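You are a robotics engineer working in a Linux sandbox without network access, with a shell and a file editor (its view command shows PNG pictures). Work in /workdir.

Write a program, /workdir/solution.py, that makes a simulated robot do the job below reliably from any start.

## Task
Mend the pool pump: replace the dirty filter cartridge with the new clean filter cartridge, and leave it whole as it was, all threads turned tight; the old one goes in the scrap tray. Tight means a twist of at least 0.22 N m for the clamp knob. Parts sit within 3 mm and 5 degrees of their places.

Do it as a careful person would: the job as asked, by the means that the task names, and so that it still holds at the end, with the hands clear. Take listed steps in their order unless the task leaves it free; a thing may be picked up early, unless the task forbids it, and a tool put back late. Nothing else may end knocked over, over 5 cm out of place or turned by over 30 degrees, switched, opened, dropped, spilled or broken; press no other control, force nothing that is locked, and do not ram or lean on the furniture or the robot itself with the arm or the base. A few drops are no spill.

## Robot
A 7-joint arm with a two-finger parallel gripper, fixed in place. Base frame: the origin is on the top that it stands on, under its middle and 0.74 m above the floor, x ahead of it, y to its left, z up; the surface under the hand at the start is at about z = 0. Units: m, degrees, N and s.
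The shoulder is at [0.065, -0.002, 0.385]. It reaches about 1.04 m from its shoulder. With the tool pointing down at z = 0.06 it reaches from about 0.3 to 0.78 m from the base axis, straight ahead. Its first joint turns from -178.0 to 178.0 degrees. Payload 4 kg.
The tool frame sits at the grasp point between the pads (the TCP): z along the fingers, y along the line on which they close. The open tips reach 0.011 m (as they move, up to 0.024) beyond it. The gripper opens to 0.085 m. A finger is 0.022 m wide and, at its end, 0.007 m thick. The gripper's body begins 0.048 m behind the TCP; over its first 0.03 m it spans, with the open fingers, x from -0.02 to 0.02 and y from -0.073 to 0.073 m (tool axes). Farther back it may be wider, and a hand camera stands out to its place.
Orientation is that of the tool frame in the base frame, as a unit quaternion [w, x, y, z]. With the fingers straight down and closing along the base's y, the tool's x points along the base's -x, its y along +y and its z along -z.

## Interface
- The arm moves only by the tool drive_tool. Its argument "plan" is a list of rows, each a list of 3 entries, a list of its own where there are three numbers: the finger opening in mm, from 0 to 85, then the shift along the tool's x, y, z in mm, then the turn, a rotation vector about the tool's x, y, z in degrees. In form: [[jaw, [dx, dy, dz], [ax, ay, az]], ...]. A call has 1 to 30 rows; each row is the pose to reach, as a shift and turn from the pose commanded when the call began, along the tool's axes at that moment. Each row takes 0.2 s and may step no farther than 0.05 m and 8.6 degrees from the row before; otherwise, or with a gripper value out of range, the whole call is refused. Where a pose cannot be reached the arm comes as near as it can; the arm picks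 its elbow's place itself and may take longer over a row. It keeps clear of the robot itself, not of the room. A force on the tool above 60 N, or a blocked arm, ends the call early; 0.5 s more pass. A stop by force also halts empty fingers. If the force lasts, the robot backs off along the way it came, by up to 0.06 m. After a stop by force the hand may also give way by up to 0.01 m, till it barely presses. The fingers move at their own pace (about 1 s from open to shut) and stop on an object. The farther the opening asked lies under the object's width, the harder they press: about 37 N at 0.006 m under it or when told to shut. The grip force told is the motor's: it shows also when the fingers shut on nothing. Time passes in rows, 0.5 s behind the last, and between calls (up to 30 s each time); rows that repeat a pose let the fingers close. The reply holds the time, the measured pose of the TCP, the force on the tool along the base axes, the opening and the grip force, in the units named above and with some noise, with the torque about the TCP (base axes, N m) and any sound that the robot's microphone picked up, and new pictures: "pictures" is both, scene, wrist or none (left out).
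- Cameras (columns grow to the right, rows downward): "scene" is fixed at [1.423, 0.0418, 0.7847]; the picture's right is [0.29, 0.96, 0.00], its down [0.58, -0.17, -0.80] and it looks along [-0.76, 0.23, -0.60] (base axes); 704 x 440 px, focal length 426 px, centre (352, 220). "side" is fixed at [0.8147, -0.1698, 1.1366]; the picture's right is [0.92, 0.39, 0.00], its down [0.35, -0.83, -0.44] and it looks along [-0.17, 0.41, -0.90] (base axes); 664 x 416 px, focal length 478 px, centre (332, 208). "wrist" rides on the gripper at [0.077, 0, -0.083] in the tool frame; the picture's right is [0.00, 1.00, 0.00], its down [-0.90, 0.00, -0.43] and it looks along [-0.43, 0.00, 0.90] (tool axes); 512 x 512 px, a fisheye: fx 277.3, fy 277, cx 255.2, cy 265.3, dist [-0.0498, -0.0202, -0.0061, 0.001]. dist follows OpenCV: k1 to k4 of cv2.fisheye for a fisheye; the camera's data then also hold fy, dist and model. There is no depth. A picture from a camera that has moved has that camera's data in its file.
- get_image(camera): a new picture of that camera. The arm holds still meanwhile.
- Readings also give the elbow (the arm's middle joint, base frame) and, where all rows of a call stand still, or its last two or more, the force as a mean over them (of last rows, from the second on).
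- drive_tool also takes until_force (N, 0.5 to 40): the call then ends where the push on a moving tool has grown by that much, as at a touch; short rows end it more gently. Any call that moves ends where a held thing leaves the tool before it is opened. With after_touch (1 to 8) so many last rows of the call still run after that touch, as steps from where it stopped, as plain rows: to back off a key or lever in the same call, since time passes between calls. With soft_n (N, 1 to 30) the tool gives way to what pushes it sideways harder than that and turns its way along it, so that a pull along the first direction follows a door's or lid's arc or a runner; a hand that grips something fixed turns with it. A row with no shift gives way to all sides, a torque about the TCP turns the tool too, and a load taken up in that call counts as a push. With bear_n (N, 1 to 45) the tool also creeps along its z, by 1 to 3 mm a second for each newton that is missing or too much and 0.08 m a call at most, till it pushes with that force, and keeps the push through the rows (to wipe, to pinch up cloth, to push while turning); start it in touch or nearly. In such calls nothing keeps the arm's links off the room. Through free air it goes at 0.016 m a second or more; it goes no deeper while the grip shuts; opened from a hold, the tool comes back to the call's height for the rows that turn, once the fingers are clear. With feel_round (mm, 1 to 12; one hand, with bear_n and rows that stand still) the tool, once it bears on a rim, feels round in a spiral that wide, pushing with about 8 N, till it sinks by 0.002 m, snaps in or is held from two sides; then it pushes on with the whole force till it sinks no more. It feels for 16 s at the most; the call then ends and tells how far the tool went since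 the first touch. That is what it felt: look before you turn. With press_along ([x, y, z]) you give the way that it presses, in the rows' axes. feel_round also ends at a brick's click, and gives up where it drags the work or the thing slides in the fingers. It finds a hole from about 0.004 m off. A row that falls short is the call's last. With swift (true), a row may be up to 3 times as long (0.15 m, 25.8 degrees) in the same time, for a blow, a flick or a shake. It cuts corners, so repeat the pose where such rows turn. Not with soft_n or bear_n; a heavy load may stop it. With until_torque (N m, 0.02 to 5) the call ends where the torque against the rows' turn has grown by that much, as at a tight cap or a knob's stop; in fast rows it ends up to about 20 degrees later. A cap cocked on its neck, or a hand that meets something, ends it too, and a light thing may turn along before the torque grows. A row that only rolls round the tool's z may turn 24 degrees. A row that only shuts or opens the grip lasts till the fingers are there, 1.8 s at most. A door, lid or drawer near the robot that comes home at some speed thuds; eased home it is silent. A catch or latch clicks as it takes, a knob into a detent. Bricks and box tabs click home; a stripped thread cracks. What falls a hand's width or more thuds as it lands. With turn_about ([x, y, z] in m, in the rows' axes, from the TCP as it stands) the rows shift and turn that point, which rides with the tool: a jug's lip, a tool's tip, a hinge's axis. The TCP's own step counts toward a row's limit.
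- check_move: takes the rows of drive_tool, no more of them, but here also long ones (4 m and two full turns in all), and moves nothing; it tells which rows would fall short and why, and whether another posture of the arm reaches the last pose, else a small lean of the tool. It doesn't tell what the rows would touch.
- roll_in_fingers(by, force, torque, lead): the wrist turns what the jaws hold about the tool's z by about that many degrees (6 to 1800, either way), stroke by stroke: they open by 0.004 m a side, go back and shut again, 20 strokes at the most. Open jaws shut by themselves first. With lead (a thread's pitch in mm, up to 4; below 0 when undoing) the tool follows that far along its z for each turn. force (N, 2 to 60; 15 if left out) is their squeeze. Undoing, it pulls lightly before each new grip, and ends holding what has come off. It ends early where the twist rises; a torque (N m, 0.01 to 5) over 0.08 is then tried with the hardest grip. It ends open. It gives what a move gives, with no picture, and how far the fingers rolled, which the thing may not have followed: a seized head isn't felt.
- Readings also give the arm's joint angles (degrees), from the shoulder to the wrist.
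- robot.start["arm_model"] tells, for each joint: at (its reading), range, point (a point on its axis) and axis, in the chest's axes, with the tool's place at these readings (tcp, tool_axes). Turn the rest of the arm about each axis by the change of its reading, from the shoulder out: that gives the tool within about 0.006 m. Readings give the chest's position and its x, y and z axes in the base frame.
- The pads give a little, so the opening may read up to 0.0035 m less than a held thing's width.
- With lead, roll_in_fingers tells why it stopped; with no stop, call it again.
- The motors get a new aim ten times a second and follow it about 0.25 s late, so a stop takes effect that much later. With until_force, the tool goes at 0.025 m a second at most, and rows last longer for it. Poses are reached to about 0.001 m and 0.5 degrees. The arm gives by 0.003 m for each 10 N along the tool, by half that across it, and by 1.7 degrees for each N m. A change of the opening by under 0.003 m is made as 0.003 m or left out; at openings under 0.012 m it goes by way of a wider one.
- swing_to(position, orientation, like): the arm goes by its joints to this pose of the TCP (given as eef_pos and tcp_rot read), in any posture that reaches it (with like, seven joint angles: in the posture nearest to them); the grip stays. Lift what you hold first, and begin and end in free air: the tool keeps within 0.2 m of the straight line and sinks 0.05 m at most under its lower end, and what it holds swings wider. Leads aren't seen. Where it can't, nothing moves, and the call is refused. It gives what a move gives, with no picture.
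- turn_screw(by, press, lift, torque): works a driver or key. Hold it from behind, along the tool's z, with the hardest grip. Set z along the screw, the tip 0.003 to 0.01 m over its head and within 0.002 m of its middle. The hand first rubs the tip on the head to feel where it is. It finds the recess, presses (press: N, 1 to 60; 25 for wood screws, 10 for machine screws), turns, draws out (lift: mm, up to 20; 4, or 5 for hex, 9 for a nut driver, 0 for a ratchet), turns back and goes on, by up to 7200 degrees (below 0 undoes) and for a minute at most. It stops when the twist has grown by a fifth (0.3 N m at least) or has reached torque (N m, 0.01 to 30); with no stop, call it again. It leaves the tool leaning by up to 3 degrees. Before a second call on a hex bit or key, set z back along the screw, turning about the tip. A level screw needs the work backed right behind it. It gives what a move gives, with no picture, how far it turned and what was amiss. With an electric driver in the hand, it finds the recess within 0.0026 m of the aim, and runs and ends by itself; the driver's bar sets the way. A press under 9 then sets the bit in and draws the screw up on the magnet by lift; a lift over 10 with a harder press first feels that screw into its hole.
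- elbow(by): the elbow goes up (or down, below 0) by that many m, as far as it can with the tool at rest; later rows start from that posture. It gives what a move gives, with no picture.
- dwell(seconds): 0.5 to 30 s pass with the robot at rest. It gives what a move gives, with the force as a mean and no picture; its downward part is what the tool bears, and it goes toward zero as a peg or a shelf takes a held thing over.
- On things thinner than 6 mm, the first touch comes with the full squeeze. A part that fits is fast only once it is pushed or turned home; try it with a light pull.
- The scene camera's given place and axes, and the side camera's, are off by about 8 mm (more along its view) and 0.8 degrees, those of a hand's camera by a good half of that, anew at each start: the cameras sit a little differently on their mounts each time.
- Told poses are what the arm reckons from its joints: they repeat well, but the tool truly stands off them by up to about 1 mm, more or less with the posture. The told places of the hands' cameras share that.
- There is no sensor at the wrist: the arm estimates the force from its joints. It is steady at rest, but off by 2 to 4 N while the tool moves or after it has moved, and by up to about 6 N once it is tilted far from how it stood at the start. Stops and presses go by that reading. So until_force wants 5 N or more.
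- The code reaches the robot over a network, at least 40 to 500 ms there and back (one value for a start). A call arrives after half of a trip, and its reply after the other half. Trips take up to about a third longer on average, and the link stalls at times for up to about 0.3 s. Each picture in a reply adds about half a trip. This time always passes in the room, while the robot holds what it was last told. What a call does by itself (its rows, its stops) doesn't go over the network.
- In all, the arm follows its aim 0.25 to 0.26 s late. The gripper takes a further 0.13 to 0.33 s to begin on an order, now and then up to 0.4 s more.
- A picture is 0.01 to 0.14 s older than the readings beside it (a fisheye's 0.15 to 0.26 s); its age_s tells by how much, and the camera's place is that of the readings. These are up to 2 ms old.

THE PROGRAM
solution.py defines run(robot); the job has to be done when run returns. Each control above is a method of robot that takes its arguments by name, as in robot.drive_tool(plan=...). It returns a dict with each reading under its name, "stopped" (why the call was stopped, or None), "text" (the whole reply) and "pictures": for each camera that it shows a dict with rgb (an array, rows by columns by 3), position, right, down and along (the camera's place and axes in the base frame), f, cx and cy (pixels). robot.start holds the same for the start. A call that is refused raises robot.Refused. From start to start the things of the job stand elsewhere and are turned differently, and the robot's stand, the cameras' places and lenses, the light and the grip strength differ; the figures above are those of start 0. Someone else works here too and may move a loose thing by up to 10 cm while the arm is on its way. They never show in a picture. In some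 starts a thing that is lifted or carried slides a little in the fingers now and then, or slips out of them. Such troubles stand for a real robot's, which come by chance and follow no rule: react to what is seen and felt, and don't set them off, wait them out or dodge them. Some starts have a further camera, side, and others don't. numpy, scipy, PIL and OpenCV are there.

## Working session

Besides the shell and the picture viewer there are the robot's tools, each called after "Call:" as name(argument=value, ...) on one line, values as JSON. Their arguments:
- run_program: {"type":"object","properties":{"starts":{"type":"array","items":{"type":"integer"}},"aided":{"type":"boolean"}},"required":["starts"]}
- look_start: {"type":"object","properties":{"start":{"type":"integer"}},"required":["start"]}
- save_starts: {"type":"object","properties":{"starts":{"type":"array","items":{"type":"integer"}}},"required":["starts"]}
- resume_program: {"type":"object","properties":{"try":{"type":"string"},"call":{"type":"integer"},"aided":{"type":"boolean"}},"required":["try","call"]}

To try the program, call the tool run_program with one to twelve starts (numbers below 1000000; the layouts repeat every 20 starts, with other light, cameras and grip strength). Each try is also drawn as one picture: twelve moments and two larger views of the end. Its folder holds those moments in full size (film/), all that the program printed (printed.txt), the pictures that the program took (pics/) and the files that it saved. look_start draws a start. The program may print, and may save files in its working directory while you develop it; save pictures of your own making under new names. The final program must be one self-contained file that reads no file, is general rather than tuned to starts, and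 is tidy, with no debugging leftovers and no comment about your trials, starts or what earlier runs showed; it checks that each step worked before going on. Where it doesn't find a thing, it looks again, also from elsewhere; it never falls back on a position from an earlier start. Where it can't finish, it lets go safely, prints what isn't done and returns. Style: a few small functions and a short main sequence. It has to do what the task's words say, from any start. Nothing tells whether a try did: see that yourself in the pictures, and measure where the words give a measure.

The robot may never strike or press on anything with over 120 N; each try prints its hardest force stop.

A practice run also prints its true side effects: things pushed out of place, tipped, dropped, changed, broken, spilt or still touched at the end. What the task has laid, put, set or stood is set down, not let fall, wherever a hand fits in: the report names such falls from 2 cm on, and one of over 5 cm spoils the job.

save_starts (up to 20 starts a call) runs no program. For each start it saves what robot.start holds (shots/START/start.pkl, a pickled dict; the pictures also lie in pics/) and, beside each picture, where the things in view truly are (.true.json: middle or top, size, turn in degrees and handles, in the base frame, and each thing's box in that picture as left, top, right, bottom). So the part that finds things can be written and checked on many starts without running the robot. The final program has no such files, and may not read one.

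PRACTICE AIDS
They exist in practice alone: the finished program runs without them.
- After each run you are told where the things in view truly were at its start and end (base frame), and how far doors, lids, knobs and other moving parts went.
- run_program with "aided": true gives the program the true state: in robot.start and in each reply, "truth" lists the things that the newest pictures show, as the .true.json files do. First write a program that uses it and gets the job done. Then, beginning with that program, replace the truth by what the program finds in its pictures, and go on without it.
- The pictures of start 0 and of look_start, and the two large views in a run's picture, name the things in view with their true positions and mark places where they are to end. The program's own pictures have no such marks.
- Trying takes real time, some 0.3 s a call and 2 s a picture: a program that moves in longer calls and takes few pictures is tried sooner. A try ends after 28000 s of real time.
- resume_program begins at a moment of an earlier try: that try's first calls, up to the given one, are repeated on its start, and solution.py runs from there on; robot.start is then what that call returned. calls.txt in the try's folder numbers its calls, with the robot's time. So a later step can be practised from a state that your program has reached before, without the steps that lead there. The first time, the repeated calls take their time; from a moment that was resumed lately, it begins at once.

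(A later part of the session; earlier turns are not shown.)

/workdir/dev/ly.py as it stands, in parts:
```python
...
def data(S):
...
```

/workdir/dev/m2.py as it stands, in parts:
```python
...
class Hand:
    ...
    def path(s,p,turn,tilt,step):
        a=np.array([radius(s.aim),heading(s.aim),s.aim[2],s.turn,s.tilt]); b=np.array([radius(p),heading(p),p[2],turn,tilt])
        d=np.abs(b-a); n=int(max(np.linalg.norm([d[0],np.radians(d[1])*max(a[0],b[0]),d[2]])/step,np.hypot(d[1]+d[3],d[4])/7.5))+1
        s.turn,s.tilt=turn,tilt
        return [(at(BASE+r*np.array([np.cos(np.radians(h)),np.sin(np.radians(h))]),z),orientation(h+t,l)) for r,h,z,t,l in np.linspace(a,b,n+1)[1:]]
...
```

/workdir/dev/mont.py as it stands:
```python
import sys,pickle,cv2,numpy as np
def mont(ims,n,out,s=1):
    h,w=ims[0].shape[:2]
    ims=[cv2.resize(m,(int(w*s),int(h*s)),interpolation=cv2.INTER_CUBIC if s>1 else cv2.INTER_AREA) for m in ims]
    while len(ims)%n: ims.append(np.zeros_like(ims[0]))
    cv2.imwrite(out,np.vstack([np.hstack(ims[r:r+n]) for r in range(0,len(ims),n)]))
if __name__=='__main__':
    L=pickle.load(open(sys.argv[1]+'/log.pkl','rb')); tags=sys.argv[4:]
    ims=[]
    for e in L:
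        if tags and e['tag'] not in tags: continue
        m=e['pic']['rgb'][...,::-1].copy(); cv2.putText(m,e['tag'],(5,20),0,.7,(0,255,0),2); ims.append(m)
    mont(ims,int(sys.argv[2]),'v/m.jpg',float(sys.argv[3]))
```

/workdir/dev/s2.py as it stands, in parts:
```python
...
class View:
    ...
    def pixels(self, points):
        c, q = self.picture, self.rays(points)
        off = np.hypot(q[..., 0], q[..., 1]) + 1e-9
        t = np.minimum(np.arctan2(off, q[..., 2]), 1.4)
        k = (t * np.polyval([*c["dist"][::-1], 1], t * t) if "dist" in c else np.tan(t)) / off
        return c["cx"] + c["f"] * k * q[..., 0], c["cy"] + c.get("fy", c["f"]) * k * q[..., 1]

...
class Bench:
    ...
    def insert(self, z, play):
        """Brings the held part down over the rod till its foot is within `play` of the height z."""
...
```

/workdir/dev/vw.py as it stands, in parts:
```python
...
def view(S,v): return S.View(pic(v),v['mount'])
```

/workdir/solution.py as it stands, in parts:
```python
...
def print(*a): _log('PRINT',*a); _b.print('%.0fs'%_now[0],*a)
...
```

View /workdir/v/a.png

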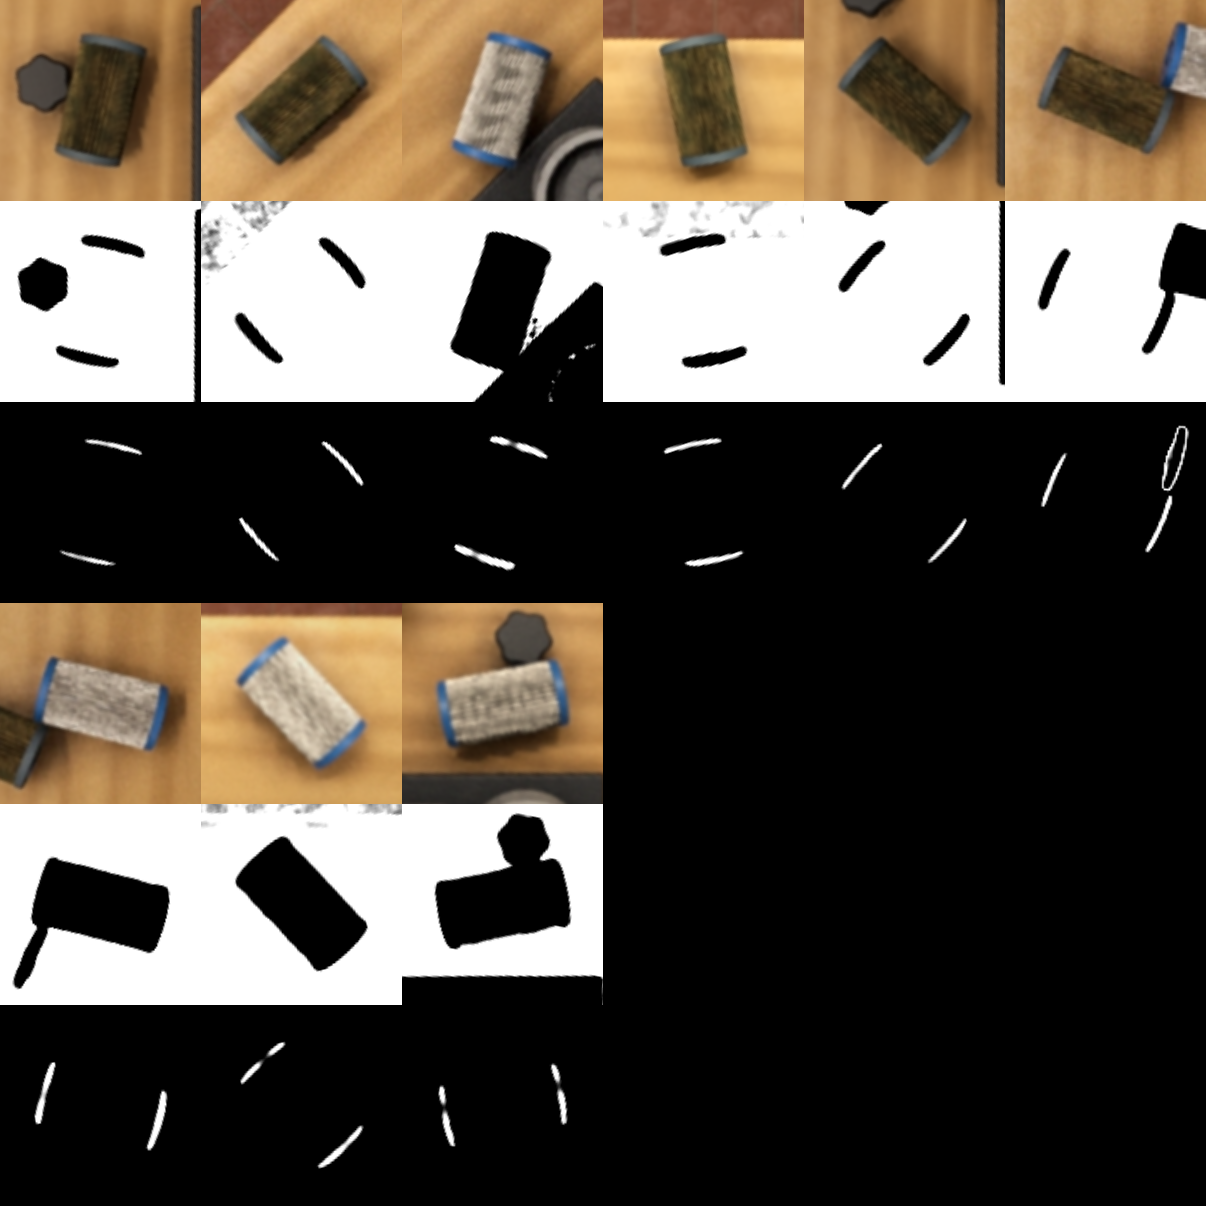

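```bash
cd /workdir && cat dev/s2.py
```

```text
"""Replaces the filter cartridge of the pool pump.

Lengths are in metres, angles in degrees and places in the base frame, with the table at z = 0.
The place of a part is the middle of its foot.
"""
from dataclasses import dataclass, replace

import cv2
import numpy as np
from scipy.optimize import least_squares
from scipy.spatial.transform import Rotation

UP = np.array([0., 0., 1.])
SHOULDER = np.array([.06, 0.])
CAMERA_REACH = .077             # how far the hand camera stands out from the tool's axis
TRAVEL = .312                   # tool height at which a held part clears the pump's rod
SURVEY = .40                    # tool height for a wide view
WOOD = np.array([175, 125, 69])  # the table's colour, which serves as white balance
STROKE = 280.                   # the wrist's roll in one stroke at the knob
THREAD = 6 * 360.               # the knob's way on its thread
TIGHT = .5                      # N m to be read at the knob: the 0.22 asked, and room for the reading's noise
TRIES = 6


class Setback(Exception):
    """A step has not worked and may be tried again."""


# ---------------------------------------------------------------- what the things look like

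FAR, NEAR, ALL = 1, -1, 0


@dataclass(frozen=True)
class Shape:
    name: str
    bands: tuple            # rings that find it: tone, z, inner radius, outer radius, weight
    rims: tuple = ()        # circles that measure it: z, radius, the half that is seen as an edge
    outward: tuple = ()     # the change of colour across its rims, where that is known
    lobes: float = 0.       # depth of six lobes on the rims
    grip: float = 0.        # height of the grasp point over its foot
    width: float = 0.       # width between the pads
    seat: float = 0.        # height of its foot on the pump
    lead_in: float = 0.     # how far over the seat it may first touch the pump


KNOB = Shape("clamp knob", (("dark", .02, 0, .02, 1), ("dark", .02, .025, .031, -1)),
             ((.0219, .0222, FAR),), outward=(.6, .6, .6), lobes=.0016,
             grip=.024, width=.045, seat=.16, lead_in=.011)
DOME = Shape("filter dome", (("blue", .115, .006, .019, .8), ("blue", .09, .006, .019, .4), ("blue", .103, .026, .034, -1)),
             ((.1157, .0188, ALL), (.1157, .0045, ALL), (.092, .0192, NEAR)),
             grip=.114, width=.037, seat=.045, lead_in=.041)
CLEAN = Shape("clean cartridge", (("blue", .095, .015, .025, 1), ("blue", .095, .031, .038, -1), ("blue", .095, 0, .009, -.3)),
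              ((.0956, .0268, FAR), (.0936, .027, NEAR), (.0956, .0118, ALL)),
              grip=.096, width=.053, seat=.03, lead_in=.014)
DIRTY = replace(CLEAN, name="dirty cartridge", grip=.098,
                bands=(("slate", .095, .015, .025, 1), ("slate", .095, .031, .038, -1)))
PUMP = replace(KNOB, name="pump", bands=(("dark", .016, 0, .016, .5), ("dark", .016, .032, .06, -.5),
                                         ("cool", -.04, 0, .042, .7), ("cool", -.04, .06, .09, -.7),
                                         ("wood", -.04, 0, .04, -.5)))
BOWL = Shape("pump's bowl", (("pale", .059, .045, .051, 1), ("pale", .059, .036, .043, -1)),
             ((.058, .0452, ALL), (.0596, .0516, FAR)))
ROD = Shape("pump's rod", (("blue", .16, .008, .017, 1), ("blue", .16, .024, .032, -1), ("blue", .168, 0, .003, -.3)),
            ((.17, .004, FAR),), outward=(-.7, 0, .7))
TRAY = Shape("scrap tray", (("red", .02, 0, .07, 1), ("wood", .02, 0, .07, -1), ("red", .02, .11, .13, -1)))
TRAY_FLOOR = .004
ON_THREAD = .1675               # height of the knob's foot where its thread begins


# ---------------------------------------------------------------- geometry

def at(xy, z):
    return np.array([xy[0], xy[1], z])


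def apart(a, b):
    return np.linalg.norm(np.asarray(a)[..., :2] - np.asarray(b)[..., :2], axis=-1)


def radius(p):
    return apart(p, SHOULDER)


def heading(p):
    return np.degrees(np.arctan2(p[1] - SHOULDER[1], p[0] - SHOULDER[0]))


def towards(angle):
    return np.stack([np.cos(np.radians(angle)), np.sin(np.radians(angle)), 0. * angle], -1)


def polar(r, angle, z):
    return at(SHOULDER, z) + r * towards(angle)


def tool_axes(azimuth, tilt):
    """Fingers down, the camera towards the azimuth, the tips tilted that way."""
    return Rotation.from_euler("ZYX", [azimuth, -tilt, 180], degrees=True).as_matrix()


def tilt_for(p):
    """The least tilt with which the hand reaches a place."""
    return np.degrees(np.arcsin((radius(p) - np.clip(radius(p), .265, .68)) / .31))


def grid(middle, span, step):
    k = np.arange(-int(span / step), int(span / step) + 1) * step
    return middle + np.stack(np.meshgrid(k, k, [0.], indexing="ij"), -1)[:, :, 0]


def ramp(x, zero, one):
    return np.clip((x - zero) / (one - zero), 0, 1)


# ---------------------------------------------------------------- seeing

def tones(rgb):
    """The balanced picture, and for each tone how much every pixel has of it."""
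    def ratios(picture):
        r, g, b = np.moveaxis(picture, 2, 0)
        blue, red = (b - r) / (b + r + 10), (r - g) / (r + g + 10)
        return blue, red, ramp(blue, -.17, -.25) * ramp(red, .29, .24)

    rgb = cv2.GaussianBlur(rgb.astype("f4"), (0, 0), .7)
    table = ratios(rgb)[2] > .9
    if table.mean() > .05:
        rgb = rgb * WOOD / np.median(rgb[table], axis=0)
    rgb = rgb.astype("f4")
    blue, red, wood = ratios(rgb)
    light = rgb.mean(2) / WOOD.mean()
    grey = ramp(blue, -.22, -.14) * ramp(blue, .04, 0)
    cool = ramp(blue, -.02, .02) * ramp(light, .15, .25)
    return {"rgb": rgb / WOOD.mean(), "wood": wood, "red": ramp(red, .32, .4), "blue": cool * ramp(blue, .17, .3),
            "cool": cool, "slate": cool * ramp(blue, .27, .17),
            "dark": grey * ramp(light, .9, .7) * (light > .05), "pale": grey * ramp(light, .55, .75)}


def camera_axes(picture):
    return np.array([picture[axis] for axis in ("right", "down", "along")], float)


class View:
    """A picture and its camera, corrected by the error of its mount (a shift and a turn)."""

    def __init__(self, picture, mount=np.zeros(6)):
        self.picture = picture
        self.tones = tones(picture["rgb"])
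        self.remount(mount)

    def remount(self, mount):
        told = camera_axes(self.picture)
        self.eye = self.picture["position"] + mount[:3] @ told
        self.axes = Rotation.from_rotvec(mount[3:]).as_matrix() @ told
        return self

    def rays(self, points):
        return (points - self.eye) @ self.axes.T

    def onto(self, rays, z):
        way = rays @ self.axes
        return self.eye + way * ((z - self.eye[2]) / way[:, 2:])

    def pixels(self, points):
        c, q = self.picture, self.rays(points)
        off = np.hypot(q[..., 0], q[..., 1]) + 1e-9
        t = np.minimum(np.arctan2(off, q[..., 2]), 1.4)
        k = (t * np.polyval([*c["dist"][::-1], 1], t * t) if "dist" in c else np.tan(t)) / off
        return c["cx"] + c["f"] * k * q[..., 0], c["cy"] + c.get("fy", c["f"]) * k * q[..., 1]

    def sample(self, tone, points):
        u, v = self.pixels(points)
        return cv2.remap(self.tones[tone].astype("f4"), u.astype("f4"), v.astype("f4"), cv2.INTER_LINEAR)

    def ring_mean(self, tone, places, inner, outer):
        r = apart(grid(0, outer, places[1, 0, 0] - places[0, 0, 0]), (0, 0))
        ring = ((r >= inner) & (r <= outer)).astype("f4")
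        return cv2.filter2D(self.sample(tone, places), -1, ring / ring.sum(), borderType=cv2.BORDER_REPLICATE)

    def likeness(self, shape, places):
        return sum(weight * self.ring_mean(tone, places + z * UP, inner, outer)
                   for tone, z, inner, outer, weight in shape.bands)


def rim_radius(shape, r, angle, phase):
    return r + shape.lobes * np.cos(np.radians(6 * (angle - phase)))


def edges(view, shape, pose, reach):
    """For each rim, the rays to the edges near it; and the number of edges sought. A pose is x, y, z, phase."""
    found, sought = [], 0
    for z, r, half in shape.rims:
        angle = np.linspace(0, 360, max(24, int(r * 3500)), endpoint=False)
        out = towards(angle)
        rim = pose[:3] + z * UP + out * rim_radius(shape, r, angle, pose[3])[:, None]
        seen = half * np.sum(out * (rim - view.eye), axis=1) >= 0
        if seen.any():
            lines = rim[seen, None] + np.maximum(np.arange(-reach, reach, .0002), -r)[:, None] * out[seen, None]
            colour = view.sample("rgb", lines)
            change = colour[:, 6:] - colour[:, :-6]
            change = change @ shape.outward if shape.outward else np.linalg.norm(change, axis=2)
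            row, best = np.arange(seen.sum()), cv2.GaussianBlur(change, (7, 1), 0).argmax(1)
            clear = (change[row, best] > .04) & (best > 0) & (best < change.shape[1] - 1)
            found.append((view.rays(lines[row, best + 3][clear]), z, r))
            sought += len(row)
    return found, sought


def misfit(view, shape, found, pose):
    """How many millimetres each edge lies outside its rim."""
    gaps = []
    for rays, z, r in found:
        x, y, _ = (view.onto(rays, pose[2] + z) - pose[:3]).T
        gaps.append(np.hypot(x, y) - rim_radius(shape, r, np.degrees(np.arctan2(y, x)), pose[3]))
    return np.concatenate(gaps) * 1000


def solve(errors, start, scale=.3):
    return least_squares(errors, start, loss="cauchy", f_scale=scale, x_scale="jac", max_nfev=40).x


def refine(view, shape, pose, free):
    """The pose moved, in its free entries, onto the edges; and the share of the rims that agree with it."""
    moves = np.eye(4)[list(free)]
    for reach in (.005, .003, .002):
        found, sought = edges(view, shape, pose, reach)
        if sum(len(rays) for rays, _, _ in found) < 10:
            return pose, 0.
        pose = pose + solve(lambda x: misfit(view, shape, found, pose + x @ moves), np.zeros(len(moves)), reach * 150) @ moves
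    return pose, np.sum(np.abs(misfit(view, shape, found, pose)) < .7) / sought


def fit(view, shape, starts, free):
    phases, free = ((0, 20, 40), (*free, 3)) if shape.lobes else ((0,), free)
    return max((refine(view, shape, np.append(start, phase), free) for start in starts for phase in phases),
               key=lambda result: result[1])


def candidates(view, shape, near, span, step=.002):
    """The likeliest places over the table of a thing that stands as high as `near`, the best first."""
    places = grid(near, span + .04, step)
    score = view.likeness(shape, places)
    score[(apart(places, near) > span) | (radius(places) < .16) | (radius(places) > .86)] = 0
    if span > .2:
        score[view.ring_mean("wood", places * (1, 1, 0), .08, .14) < .4] = 0
    for _ in range(3):
        best = np.unravel_index(score.argmax(), score.shape)
        if score[best] > .35:
            yield places[best]
        score[apart(places, places[best]) < .04] = 0


def locate(view, shape, near, span, enough=.68):
    """The measured place of a thing that stands about as high as `near`, or None."""
    for place in candidates(view, shape, near, span):
        if not shape.rims:
            return place
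        around = grid(place, .004, .004).reshape(-1, 3)
        for starts, free, least in (([place], (0, 1), .68), (around, (0, 1, 2), enough)):
            pose, share = fit(view, shape, starts, free)
            if share > least and -.02 < pose[2] - near[2] < .05:
                return pose[:3]
    return None


def mount_error(views, near):
    """The error of the hand camera's mount that makes all views agree on the knob, and the knob's place."""
    poses = [fit(view, KNOB, [near, *candidates(view, PUMP, near, .03)], (0, 1, 2))[0] for view in views]
    x = np.concatenate([np.zeros(6), near[:2], poses[0][3:]])
    for reach, scale in ((.004, 2), (.003, .5), (.002, .3)):
        found = [edges(view, KNOB, pose, reach)[0] for view, pose in zip(views, poses)]

        def errors(x):
            pose = np.insert(x[6:], 2, KNOB.seat)
            return np.concatenate([misfit(view.remount(x[:6]), KNOB, rims, pose) for view, rims in zip(views, found)]
                                  + [x[:6] / .02])

        x = solve(errors, x, scale)
        poses = [np.insert(x[6:], 2, KNOB.seat)] * len(views)
    if min(refine(view.remount(x[:6]), KNOB, poses[0], (3,))[1] for view in views) < .7:
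        raise Setback("the views of the knob do not agree")
    return x[:6], poses[0][:3]


# ---------------------------------------------------------------- moving

class Hand:
    """The tool, moved round the shoulder. Its turn is the azimuth of its camera less its heading."""

    def __init__(self, robot):
        self.robot, self.opening, self.tilt = robot, .085, 0.
        self.held, self.hold = None, None       # the part carried, and its place in the tool's axes
        self.mount = np.zeros(6)
        self.read(robot.start)
        self.reset_aim()
        camera = robot.get_image(camera="wrist")["pictures"]["wrist"]
        self.stand_off = camera_axes(camera) @ (camera["position"] - self.place)

    def read(self, reply):
        self.place, self.width = np.array(reply["eef_pos"], float), reply["grip_width"]
        self.axes = Rotation.from_quat(np.roll(reply["tcp_rot"], -1)).as_matrix()
        self.twist, self.wrist = reply["moment"][2], reply["joint angles"][6]
        return reply["stopped"]

    def reset_aim(self):
        self.aim, self.aim_axes = self.place, self.axes
        turn = np.degrees(np.arctan2(self.axes[1, 0], self.axes[0, 0])) - heading(self.place)
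        self.turn = self.wrist + (turn - self.wrist + 180) % 360 - 180

    def drive(self, poses, **limits):
        """Runs through the poses; True if one of the limits ended that early."""
        for first in range(0, len(poses), 30):
            rows = poses[first:first + 30]
            plan = [[self.opening * 1000, ((place - self.aim) @ self.aim_axes * 1000).tolist(),
                     Rotation.from_matrix(self.aim_axes.T @ axes).as_rotvec(degrees=True).tolist()]
                    for place, axes in rows]
            stopped = self.read(self.robot.drive_tool(plan=plan, **limits)) or ""
            short = np.linalg.norm(self.place - rows[-1][0])
            if stopped or short > .004 or "bear_n" in limits:
                self.reset_aim()
            else:
                self.aim, self.aim_axes = rows[-1]
            if self.held and ("left the tool" in stopped or self.width < self.held.width - .007):
                lost, self.held = self.held, None
                raise Setback(f"the {lost.name} slipped out of the fingers")
            if (stopped or short > .015) and not limits:
                raise Setback("the arm did not get where it was sent")
            if stopped:
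                return True
        return False

    def go(self, goal, turn=None, tilt=None, step=.035, **limits):
        here = np.array([radius(self.aim), heading(self.aim), self.aim[2], self.turn, self.tilt])
        self.turn, self.tilt = self.turn if turn is None else turn, self.tilt if tilt is None else tilt
        there = np.array([radius(goal), heading(goal), goal[2], self.turn, self.tilt])
        out, around, up, rolled, tilted = np.abs(there - here)
        length = np.linalg.norm([out, np.radians(around) * max(here[0], there[0]), up])
        rows = int(max(length / step, np.hypot(around + rolled, tilted) / 7.5)) + 1
        return self.drive([(polar(r, angle, z), tool_axes(angle + turn, tilt))
                           for r, angle, z, turn, tilt in np.linspace(here, there, rows + 1)[1:]], **limits)

    def rise(self):
        if self.aim[2] < TRAVEL - .005:
            self.go(at(self.aim, TRAVEL), step=.025)

    def travel(self, goal, turn=0., tilt=None):
        """To a place above the things, by way of the travel height."""
        self.rise()
        self.go(goal, turn, tilt)
        self.aim = self.aim + .4 * (self.place - self.aim)      # stops leave the aim a little off

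    def roll(self, turn, **limits):
        angles = np.linspace(0, self.turn - turn, int(abs(self.turn - turn) / 23.5) + 2)[1:]
        self.turn = turn
        return self.drive([(self.aim, self.aim_axes @ Rotation.from_euler("z", angle, degrees=True).as_matrix())
                           for angle in angles], **limits)

    def open(self, opening=.085):
        self.held = None
        if opening != self.opening:
            self.opening = opening
            self.drive([(self.aim, self.aim_axes)])

    def close(self, part):
        self.open(part.width - .015)
        if abs(self.width - part.width) > .005:
            raise Setback(f"the fingers did not close on the {part.name}")

    def feel_down(self):
        """Bears on the held part and feels round till it drops into its seat."""
        self.drive([(self.aim, self.aim_axes)] * 3, bear_n=8, feel_round=4, press_along=(-UP @ self.aim_axes).tolist())

    def look(self):
        self.read(self.robot.dwell(seconds=.5))     # a picture is older than its readings
        camera = self.robot.get_image(camera="wrist")["pictures"]["wrist"]
        return View({**camera, "position": self.place + self.stand_off @ camera_axes(camera)}, self.mount)

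    def take_hold(self, part, place):
        """Measures where a part that was just gripped at `place` sits between the fingers."""
        pose, share = fit(self.look(), part, [place], (0, 1))
        self.held, self.hold = part, ((pose[:3] if share > .5 else place) - self.place) @ self.axes

    def held_place(self):
        """Where the held part is, measured anew, as it may have slid down between the fingers."""
        view = self.look()
        place = self.place + self.axes @ self.hold
        pose, share = fit(view, self.held, [place - slide * UP for slide in np.arange(0, .021, .004)], (2,))
        return pose[:3] if share > .3 else place


# ---------------------------------------------------------------- handling

class Bench:
    """The hand, and where the things were last seen."""

    def __init__(self, robot):
        self.robot, self.hand = robot, Hand(robot)
        self.pump, self.places, self.view = None, {}, None
        self.middle = heading(self.hand.place)
        self.idle_twists = []       # what the arm reads as twist at the knob with open fingers

    def look_down_on(self, place, z=TRAVEL):
        r = radius(place)
        stand = polar(max(r - CAMERA_REACH - .005, min(r, .26)), heading(place), z)
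        self.hand.travel(stand, tilt=None if self.hand.held else tilt_for(stand))
        self.view = self.hand.look()
        return self.view

    def wide_views(self):
        yield View(self.robot.get_image(camera="scene")["pictures"]["scene"])
        for r, angle in ((.5, 0), (.7, 0), (.5, -30), (.5, 30), (.35, 0)):
            yield self.look_down_on(polar(r, self.middle + angle, 0), SURVEY)

    def guesses(self, shape):
        if shape in self.places:
            yield self.places[shape]
        if shape is not PUMP and shape is not TRAY:
            yield at(self.pump, shape.seat)
        region = (at(SHOULDER, KNOB.seat), .86) if shape is PUMP else (self.pump, .48)
        for view in self.wide_views():
            yield from candidates(view, shape, *region, .004)

    def find(self, shape):
        """The thing's place, measured from above; where it is not as last seen, it is sought from elsewhere."""
        for guess in self.guesses(shape):
            place = locate(self.look_down_on(guess), shape, guess, .13)
            if place is not None and abs(place[2] - guess[2]) > .01:        # a look from farther off tells its true size
                again = locate(self.look_down_on(place, SURVEY), shape, place, .02)
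                place = place if again is not None and abs(again[2] - place[2]) < .008 else None
            if place is not None:
                self.places[shape] = place
                if shape in (BOWL, ROD) or shape.seat and abs(place[2] - shape.seat) < .005:
                    self.pump = at(place, 0)
                return place
        raise Setback(f"the {shape.name} is nowhere to be seen")

    def on_pump(self, place):
        return apart(place, self.pump) < .02 and place[2] > .02

    def seated(self, part, place):
        return self.on_pump(place) and abs(place[2] - part.seat) < .005

    def bare_spot(self):
        """A roomy place on the table near the pump, from the last view."""
        places = grid(self.pump, .4, .005)
        bare = self.view.ring_mean("wood", places, 0, .008) > .7
        room = cv2.distanceTransform(bare.astype("u1"), cv2.DIST_L2, 5) * .005
        score = np.minimum(room, .11) - .2 * apart(places, self.pump) - (np.abs(radius(places) - .47) > .14)
        best = np.unravel_index(score.argmax(), score.shape)
        if room[best] < .06:
            raise Setback("there is no room on the table")
        return places[best]

    def clear_turn(self, grasp):
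        """The least turn that keeps the fingers and the camera over bare table at this grasp point."""
        corners = np.array([[(0, -.07, 0), (0, .07, 0)] + [(x, y, -.07) for x in (.08, .12) for y in (-.03, .03)]])

        def merit(turn):
            return self.view.sample("wood", grasp + corners @ tool_axes(heading(grasp) + turn, 0).T).mean() - abs(turn) / 1000

        return max((0, 45, -45, 90, -90, 135, -135), key=merit)

    def pick(self, part, place, tilt):
        hand, grasp = self.hand, place + part.grip * UP
        hand.open()
        hand.travel(at(place, TRAVEL), 0 if tilt or self.on_pump(place) else self.clear_turn(grasp), tilt)
        hand.go(at(place, grasp[2] + .06), step=.025)
        for gap in (.06, 0):
            place = locate(hand.look(), part, place, .012, enough=.5)
            if place is None or apart(place, hand.place) > (.006 if gap else .003):
                raise Setback(f"the {part.name} has moved")
            if gap and hand.go(place + part.grip * UP, step=.005, until_force=6):
                raise Setback(f"the fingers met something on the way to the {part.name}")
        hand.close(part)
        hand.take_hold(part, place)
        hand.go(hand.aim + .03 * UP, step=.008)

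    def lower(self, goal, turn=0., lead_in=0.):
        """Brings the held part down on the goal till it touches; how far it then still is above it."""
        hand = self.hand
        hand.travel(at(goal, TRAVEL), turn)
        tool = goal - hand.axes @ hand.hold
        hand.go(tool + (lead_in + .025) * UP, step=.02)
        if not hand.go(tool - .006 * UP, step=.004, until_force=6):
            raise Setback(f"the {hand.held.name} found nothing to rest on")
        return hand.held_place()[2] - goal[2]

    def let_go(self, place):
        self.places[self.hand.held] = place
        self.hand.open(self.hand.held.width + .025)
        self.hand.rise()

    def set_down(self, goal):
        hand = self.hand
        if self.lower(goal, 0 if hand.tilt or goal[2] else self.clear_turn(goal + hand.held.grip * UP)) > .006:
            raise Setback(f"the {hand.held.name} met something on the way down")
        self.let_go(goal)

    def insert(self, z, play):
        """Brings the held part down over the rod till its foot is within `play` of the height z."""
        hand = self.hand
        gap = self.lower(at(self.pump, z), lead_in=hand.held.lead_in)
        for _ in range(2):
            if gap > play:
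                hand.feel_down()
                gap = hand.held_place()[2] - z
        if gap > play:
            raise Setback(f"the {hand.held.name} does not go home")

    def grip_knob(self, z, turn):
        """Grips the knob on the pump, its foot at z, with the hand so turned."""
        hand = self.hand
        hand.open(KNOB.width + .016)
        hand.roll(turn)
        if hand.go(at(self.pump, z + KNOB.grip), tilt=0., step=.005, until_force=12):
            raise Setback("the fingers met something on the way to the knob")
        self.idle_twists.append(hand.twist)
        hand.close(KNOB)

    def free_hand(self):
        """Sets down what the hand holds and takes it clear of everything."""
        for _ in range(3):
            try:
                if self.hand.held:
                    self.look_down_on(self.pump, SURVEY)
                    self.set_down(self.bare_spot())
                self.hand.open()
                return self.hand.rise()
            except (Setback, self.robot.Refused) as setback:
                print(f"While freeing the hand: {setback}.")


# ---------------------------------------------------------------- the job
# A step returns True once it sees that its work is done; till then it does that work and is called again.

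def find_pump(bench):
    hand, knob = bench.hand, bench.find(PUMP)
    views = [bench.view]
    for turn, z, back in ((0, SURVEY, 1), (-110, .225, 1), (0, .225, 1), (110, .225, 1), (0, .225, 0)):
        hand.go(at(knob, z) - back * CAMERA_REACH * towards(heading(knob) + turn), turn, 0.)
        views.append(hand.look())
    hand.mount, knob = mount_error(views, at(knob, KNOB.seat))
    bench.pump, bench.middle = at(knob, 0), heading(knob)
    return True


def remove_knob(bench):
    hand, place = bench.hand, bench.find(KNOB)
    if not bench.on_pump(place):
        return True
    spot = bench.bare_spot()
    hand.go(at(place, .225))
    for turned in np.arange(STROKE, 1.6 * THREAD, STROKE):
        bench.grip_knob(np.interp(turned - STROKE, (0, THREAD), (KNOB.seat, ON_THREAD)), -STROKE / 2)
        hand.roll(STROKE / 2)
        if turned > THREAD and knob_comes_off(hand):
            hand.take_hold(KNOB, hand.place - KNOB.grip * UP)
            return bench.set_down(spot)
    raise Setback("the knob does not come off")


def knob_comes_off(hand):
    """Pulls lightly at the gripped knob; where it does not follow, the hand goes back."""
    gripped = hand.aim
    hand.go(gripped + .012 * UP, step=.002, until_force=5)
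    if hand.place[2] > gripped[2] + .006:
        return True
    hand.go(gripped)
    return False


def remove_dome(bench):
    place = bench.find(DOME)
    if not bench.on_pump(place):
        return True
    spot = bench.bare_spot()
    bench.pick(DOME, place, 0.)
    bench.set_down(spot)


def scrap_dirty_cartridge(bench):
    tray = bench.find(TRAY)
    place = bench.find(DIRTY)
    if apart(place, tray) < .05 and place[2] < .02:
        return True
    bench.pick(DIRTY, place, tilt_for(tray) if bench.on_pump(place) else tilt_for(place))
    bench.set_down(at(tray, TRAY_FLOOR))


def fit_part(bench, part):
    place = bench.find(part)
    if bench.seated(part, place):
        return True
    bench.find(BOWL)
    bench.pick(part, place, tilt_for(place))
    bench.insert(part.seat, .004)
    bench.let_go(at(bench.pump, part.seat))


def start_knob(bench):
    hand, place = bench.hand, bench.find(KNOB)
    if bench.on_pump(place):
        return True
    bench.find(ROD)
    bench.pick(KNOB, place, tilt_for(place))
    bench.insert(ON_THREAD, .0018)
    hand.held, bench.places[KNOB] = None, at(bench.pump, ON_THREAD)
    hand.go(hand.aim - .001 * UP)
    hand.roll(-STROKE / 2)
    hand.open()


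def tighten_knob(bench):
    hand, place = bench.hand, bench.find(KNOB)
    if not bench.on_pump(place):
        return start_knob(bench)
    bench.pump = at(place, 0)
    hand.go(at(place, .225))
    for _ in range(14):
        bench.grip_knob(KNOB.seat + .001, STROKE / 2)
        if hand.roll(-STROKE / 2, until_torque=.35) and knob_withstands(bench):
            return knob_is_down(bench)
    raise Setback("the knob does not get tight")


def knob_withstands(bench):
    """Turns the knob on by small steps; True once it has withstood the twist over the last three of them."""
    hand, twists = bench.hand, [0., 0.]
    bench.grip_knob(KNOB.seat + .001, 30)
    for turn in range(26, -30, -4):
        hand.roll(turn)
        twists.append(hand.twist - np.mean(bench.idle_twists[-8:]))
        if min(twists[-1], np.mean(twists[-3:])) >= TIGHT:
            print(f"The knob withstands {np.mean(twists[-3:]):.2f} N m.")
            return True
    return False


def knob_is_down(bench):
    """Whether the knob sits on the dome: its height follows from a slanted view and one from above."""
    bench.hand.open(KNOB.width + .016)
    slanted = bench.hand.look()
    bench.places[KNOB] = at(bench.pump, KNOB.seat)
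    pose, share = fit(slanted, KNOB, [bench.find(KNOB)], (2,))
    return share > .5 and abs(pose[2] - KNOB.seat) < .002


STEPS = (("find the pump", find_pump),
         ("unscrew the clamp knob", remove_knob),
         ("take the dome off", remove_dome),
         ("put the dirty cartridge in the scrap tray", scrap_dirty_cartridge),
         ("fit the clean cartridge", lambda bench: fit_part(bench, CLEAN)),
         ("put the dome back", lambda bench: fit_part(bench, DOME)),
         ("set the knob on its thread", start_knob),
         ("turn the knob tight", tighten_knob))


def succeeds(step, bench):
    for _ in range(TRIES):
        try:
            if step(bench):
                return True
        except (Setback, bench.robot.Refused) as setback:
            print(f"Setback: {setback}.")
            bench.free_hand()
    return False


def run(robot):
    bench = Bench(robot)
    for number, (_, step) in enumerate(STEPS):
        if not succeeds(step, bench):
            print("Not done: " + "; ".join(words for words, _ in STEPS[number:]) + ".")
            break
    else:
        print("The clean cartridge is in, the knob is tight and the dirty cartridge is in the tray.")
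    bench.free_hand()
```

```bash
cd /workdir && cat dev/tail.py dev/h1.py dev/ly.py dev/vw.py dev/ed.py; ls runs | tail -40
```

```text
# ---- practice-only tracing
import builtins as _b, pickle as _pk, traceback as _tb, time as _time
_T=[]; _V=[]; _now=[0.]
def _f(x):
    if isinstance(x,Shape): return x.name
    if isinstance(x,View): return 'v%s'%getattr(x,'n','')
    if isinstance(x,np.ndarray): return np.array2string(x*1000 if x.size<=6 else x.ravel()[:1],precision=1,suppress_small=True,separator=' ')
    if isinstance(x,(list,tuple)): return '('+','.join(map(_f,x))+')'
    if isinstance(x,float): return '%.4g'%x
    if isinstance(x,(Hand,Bench)): return ''
    return str(x)
def _log(*a): _T.append('%6.1f '%_now[0]+' '.join(map(str,a)))
def print(*a): _log('PRINT',*a); _b.print('%.0fs'%_now[0],*a)
def _wrap(o,n,extra=None):
    g=o[n] if isinstance(o,dict) else getattr(o,n)
    def w(*a,**k):
        r=g(*a,**k); _log(n,*map(_f,a),k or '','->',_f(r),extra(a) if extra else ''); return r
    if isinstance(o,dict): o[n]=w
    else: setattr(o,n,w)
for _n in ('locate','mount_error'): _wrap(globals(),_n)
_fit=fit
def fit(v,s,st,fr):
    r=_fit(v,s,st,fr); _log('   fit',_f(v),s.name,fr,_f(r[0][:3]),'%.2f'%r[1]); return r
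for _n in ('bare_spot','clear_turn','lower'): _wrap(Bench,_n)
_wrap(Hand,'roll',lambda a:'turn %.0f Mz %.2f'%(a[0].turn,a[0].twist))
_wrap(Hand,'open',lambda a:'w %.1f Mz %.2f'%(a[0].width*1e3,a[0].twist))
_wrap(Hand,'take_hold',lambda a:_f(a[0].hold)); _wrap(Hand,'feel_down',lambda a:_f(a[0].place))
_wrap(Hand,'held_place',lambda a:'slide '+_f(a[0].place+a[0].axes@a[0].hold)+' err '+_f(a[0].place-a[0].aim))
_read=Hand.read
def _r(s,o):
    _now[0]=o['time']
    if o['stopped']: _log('STOP',o['stopped'][:70],o['eef_pos'],o['ft_force'])
    for l in o['text'].split('\n'):
        if any(w in l for w in('thud','click','crack','sound')): _log('SOUND',l)
    return _read(s,o)
Hand.read=_r
_vi=View.__init__
def _v(s,p,m=np.zeros(6)):
    _vi(s,p,m); s.n=len(_V); _V.append(dict(pic={**p,'rgb':cv2.imencode('.png',p['rgb'])[1]},mount=m,t=_now[0]))
View.__init__=_v
_suc=succeeds
def succeeds(step,bench): _log('==== STEP',step.__name__); return _suc(step,bench)
_run=run
def run(robot):
    try: _run(robot)
    except Exception: print(_tb.format_exc())
    _b.print('end %.0fs'%_now[0],'feels',sum('feel_down' in l for l in _T))
    open('trace.txt','w').write('\n'.join(_T)); _pk.dump(_V,open('views.pkl','wb'))

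def _truth(b,name):
    for _ in range(2):
        T=[t for t in b.robot.get_image(camera='scene')['truth']+b.robot.get_image(camera='wrist')['truth'] if t['name']==name]
        if T: return T[0]
def _drop(b,goal,rng,tilt=40):
    h=b.hand; turn=rng.uniform(-100,100); h.travel(at(goal,TRAVEL),turn,0.); goal=goal-.045*towards(heading(goal)+turn); h.go(at(goal,TRAVEL),turn,tilt); h.go(at(goal,.15)); h.open(); h.robot.dwell(seconds=3); h.go(at(goal,TRAVEL)); h.go(at(goal,TRAVEL),0.,0.)
def _run(robot):
    b=Bench(robot); rng=np.random.default_rng(int(robot.start['pictures']['wrist']['rgb'].sum())); D=[]
    succeeds(find_pump,b); succeeds(remove_knob,b)
    for part,name in((DOME,'filter dome'),(DIRTY,'dirty filter cartridge'),(CLEAN,'clean filter cartridge')):
        b.look_down_on(b.pump,SURVEY); spot=b.bare_spot(); spot=polar(max(radius(spot),.55),heading(spot),0)
        if part is DIRTY and radius(b.find(TRAY))>.6: spot=b.find(TRAY)
        for _ in range(3):
            try: p=b.find(part); b.pick(part,p,tilt_for(p)); _drop(b,spot,rng,65); break
            except Setback as e: print(e); b.free_hand()
    for name in('filter dome','dirty filter cartridge','clean filter cartridge'):
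        t=_truth(b,name); print(t)
        if t and t['centre'][2]>0:
            c=np.array(t['centre'])
            for off,z in(((0,0,0),TRAVEL),((.06,-.05,0),TRAVEL)):
                try: v=b.look_down_on(c+off,z); D.append((v.n,name,_truth(b,name)))
                except Setback as e: print(e)
    for v in b.wide_views(): D.append((v.n,'wide',None))
    _pk.dump((D,b.pump),open('lying.pkl','wb'))
import sys,glob; sys.path.insert(0,'/workdir/dev')
from vw import *
def data(S):
    out=[]
    for r in sorted(glob.glob('/workdir/runs/014_*')):
        try: D,pump=pickle.load(open(r+'/lying.pkl','rb'))
        except Exception: continue
        V=load(r.split('/')[-1]); T={}
        for n,name,t in D:
            if t: T[name]=t
        out.append((r[-7:],V,D,pump,T))
    return out
import pickle,cv2,numpy as np,importlib.util,sys
sys.path.insert(0,'/workdir/dev')
from mont import mont
def load(run):
    V=pickle.load(open(f'/workdir/runs/{run}/views.pkl','rb'))
    return V
def pic(v):
    p=dict(v['pic']); p['rgb']=cv2.imdecode(p['rgb'],1); return p
def view(S,v): return S.View(pic(v),v['mount'])
class Ed:
    def __init__(s,f): s.f=f; s.s=open(f).read()
    def rep(s,a,b):
        assert s.s.count(a)==1,(s.s.count(a),a)
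        s.s=s.s.replace(a,b)
    def between(s,a,b,new):
        assert s.s.count(a)==1,(s.s.count(a),a)
        i=s.s.index(a); j=s.s.index(b,i); s.s=s.s[:i]+new+s.s[j:]
    def save(s): open(s.f,'w').write(s.s)
010_start25
010_start26
010_start27
010_start28
010_start29
010_start30
010_start31
010_start32
010_start33
011_start31
012_start35
012_start36
012_start37
012_start38
012_start39
012_start40
012_start41
012_start42
012_start43
012_start44
012_start46
012_start48
013_start0
013_start1
013_start10
013_start17
013_start22
013_start28
013_start3
013_start6
014_start0
014_start1
014_start13
014_start17
014_start22
014_start28
014_start3
014_start35
014_start6
014_start9
```

```bash
cd /workdir && cp dev/s2.py solution.py && cp dev/s2.py dev/s2_backup.py && cat dev/mont.py && cat > /tmp/a.py <<'E'
import sys; sys.path.insert(0,'/workdir/dev')
import s2 as S, numpy as np
from ly import *
for name,V,D,pump,T in data(S):
    print(name,np.round(pump,3),[(n,k[:5]) for n,k,t in D])
    for k,t in T.items(): print('   ',k,np.round(t['centre'],3),t.get('tilt'),t.get('yaw'),t.get('handles'),[x for x in t if x not in('centre','tilt','yaw','handles','name')])
E
python3 /tmp/a.py
```

```text
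import sys,pickle,cv2,numpy as np
def mont(ims,n,out,s=1):
    h,w=ims[0].shape[:2]
    ims=[cv2.resize(m,(int(w*s),int(h*s)),interpolation=cv2.INTER_CUBIC if s>1 else cv2.INTER_AREA) for m in ims]
    while len(ims)%n: ims.append(np.zeros_like(ims[0]))
    cv2.imwrite(out,np.vstack([np.hstack(ims[r:r+n]) for r in range(0,len(ims),n)]))
if __name__=='__main__':
    L=pickle.load(open(sys.argv[1]+'/log.pkl','rb')); tags=sys.argv[4:]
    ims=[]
    for e in L:
        if tags and e['tag'] not in tags: continue
        m=e['pic']['rgb'][...,::-1].copy(); cv2.putText(m,e['tag'],(5,20),0,.7,(0,255,0),2); ims.append(m)
    mont(ims,int(sys.argv[2]),'v/m.jpg',float(sys.argv[3]))
_start0 [0.501 0.275 0.   ] [(30, 'filte'), (31, 'filte'), (32, 'dirty'), (33, 'dirty'), (34, 'wide'), (35, 'wide'), (36, 'wide'), (37, 'wide'), (38, 'wide'), (39, 'wide')]
    filter dome [0.385 0.425 0.045] 90 168.0 [[0.375, 0.38, 0.045]] ['size', 'foot_top_z']
    dirty filter cartridge [0.512 0.133 0.026] 90 77.0 None ['size', 'foot_top_z']
_start1 [ 0.512 -0.124  0.   ] [(30, 'filte'), (31, 'filte'), (32, 'dirty'), (33, 'dirty'), (34, 'clean'), (35, 'clean'), (36, 'wide'), (37, 'wide'), (38, 'wide'), (39, 'wide'), (40, 'wide'), (41, 'wide')]
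    filter dome [ 0.387 -0.524  0.045] 90 66.0 [[0.346, -0.506, 0.045]] ['size', 'foot_top_z']
    dirty filter cartridge [ 0.237 -0.322  0.027] 90 -137.0 None ['size', 'foot_top_z']
    clean filter cartridge [ 0.439 -0.201  0.027] 90 -108.0 None ['size', 'foot_top_z']
start13 [0.275 0.5   0.   ] [(43, 'dirty'), (44, 'dirty'), (45, 'wide'), (46, 'wide'), (47, 'wide'), (48, 'wide'), (49, 'wide'), (50, 'wide')]
    dirty filter cartridge [-0.072  0.363  0.027] 90 101.0 None ['size', 'foot_top_z']
start17 [0.4   0.275 0.   ] [(30, 'filte'), (31, 'filte'), (32, 'dirty'), (33, 'dirty'), (34, 'clean'), (35, 'clean'), (36, 'wide'), (37, 'wide'), (38, 'wide'), (39, 'wide'), (40, 'wide'), (41, 'wide')]
    filter dome [0.362 0.447 0.045] 90 -75.0 [[0.318, 0.435, 0.045]] ['size', 'foot_top_z']
    dirty filter cartridge [0.493 0.132 0.027] 90 139.0 None ['size', 'foot_top_z']
    clean filter cartridge [0.196 0.551 0.048] 0 145.0 None ['size', 'foot_top_z']
start22 [ 0.476 -0.088  0.   ] [(30, 'filte'), (31, 'filte'), (32, 'clean'), (33, 'clean'), (34, 'wide'), (35, 'wide'), (36, 'wide'), (37, 'wide'), (38, 'wide'), (39, 'wide')]
    filter dome [ 0.496 -0.277  0.058] 0 106.0 [[0.496, -0.277, 0.103]] ['size', 'foot_top_z']
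    clean filter cartridge [ 0.524 -0.412  0.048] 0 -168.0 None ['size', 'foot_top_z']
start28 [0.5   0.275 0.   ] [(30, 'filte'), (31, 'filte'), (32, 'dirty'), (33, 'dirty'), (34, 'clean'), (35, 'clean'), (36, 'wide'), (37, 'wide'), (38, 'wide'), (39, 'wide'), (40, 'wide'), (41, 'wide')]
    filter dome [0.372 0.467 0.045] 90 150.0 [[0.35, 0.427, 0.045]] ['size', 'foot_top_z']
    dirty filter cartridge [0.736 0.001 0.026] 90 -23.0 None ['size', 'foot_top_z']
    clean filter cartridge [0.711 0.097 0.026] 90 165.0 None ['size', 'foot_top_z']
start35 [0.275 0.501 0.   ] [(45, 'filte'), (46, 'filte'), (47, 'dirty'), (48, 'dirty'), (49, 'clean'), (50, 'clean'), (51, 'wide'), (52, 'wide'), (53, 'wide'), (54, 'wide'), (55, 'wide'), (56, 'wide')]
    filter dome [0.15  0.324 0.045] 90 154.0 [[0.17, 0.365, 0.045]] ['size', 'foot_top_z']
    dirty filter cartridge [0.132 0.606 0.048] 0 -171.0 None ['size', 'foot_top_z']
    clean filter cartridge [-0.049  0.442  0.027] 90 133.0 None ['size', 'foot_top_z']
_start6 [0.275 0.5   0.   ] [(46, 'filte'), (47, 'filte'), (48, 'dirty'), (49, 'dirty'), (50, 'clean'), (51, 'clean'), (52, 'wide'), (53, 'wide'), (54, 'wide'), (55, 'wide'), (56, 'wide'), (57, 'wide')]
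    filter dome [0.421 0.462 0.045] 90 -98.0 [[0.376, 0.468, 0.045]] ['size', 'foot_top_z']
    dirty filter cartridge [0.036 0.38  0.048] 0 -153.0 None ['size', 'foot_top_z']
    clean filter cartridge [0.152 0.482 0.027] 90 -169.0 None ['size', 'foot_top_z']
_start9 [0.274 0.5   0.   ] [(45, 'filte'), (46, 'filte'), (47, 'dirty'), (48, 'dirty'), (49, 'clean'), (50, 'clean'), (51, 'wide'), (52, 'wide'), (53, 'wide'), (54, 'wide'), (55, 'wide'), (56, 'wide')]
    filter dome [0.112 0.532 0.061] 70 -72.0 [[0.103, 0.491, 0.077]] ['size', 'foot_top_z']
    dirty filter cartridge [0.01  0.371 0.048] 0 158.0 None ['size', 'foot_top_z']
    clean filter cartridge [0.24  0.642 0.048] 0 121.0 None ['size', 'foot_top_z']
```

```bash
cd /workdir && cat > /tmp/a.py <<'E'
import sys; sys.path.insert(0,'/workdir/dev')
import s2 as S, numpy as np
from ly import *
ims=[]
for name,V,D,pump,T in data(S):
    seen=set()
    for n,k,t in D:
        if t and t['tilt']>45 and k not in seen:
            seen.add(k); v=view(S,V[n]); u,w=v.pixels(np.array(t['centre'])); im=v.picture['rgb'][...,::-1]
            ims.append(cv2.getRectSubPix(np.ascontiguousarray(im),(200,200),(float(u),float(w))))
mont(ims,6,'v/m.jpg',1.3)
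E
python3 /tmp/a.py
```

```text
(no output)
```

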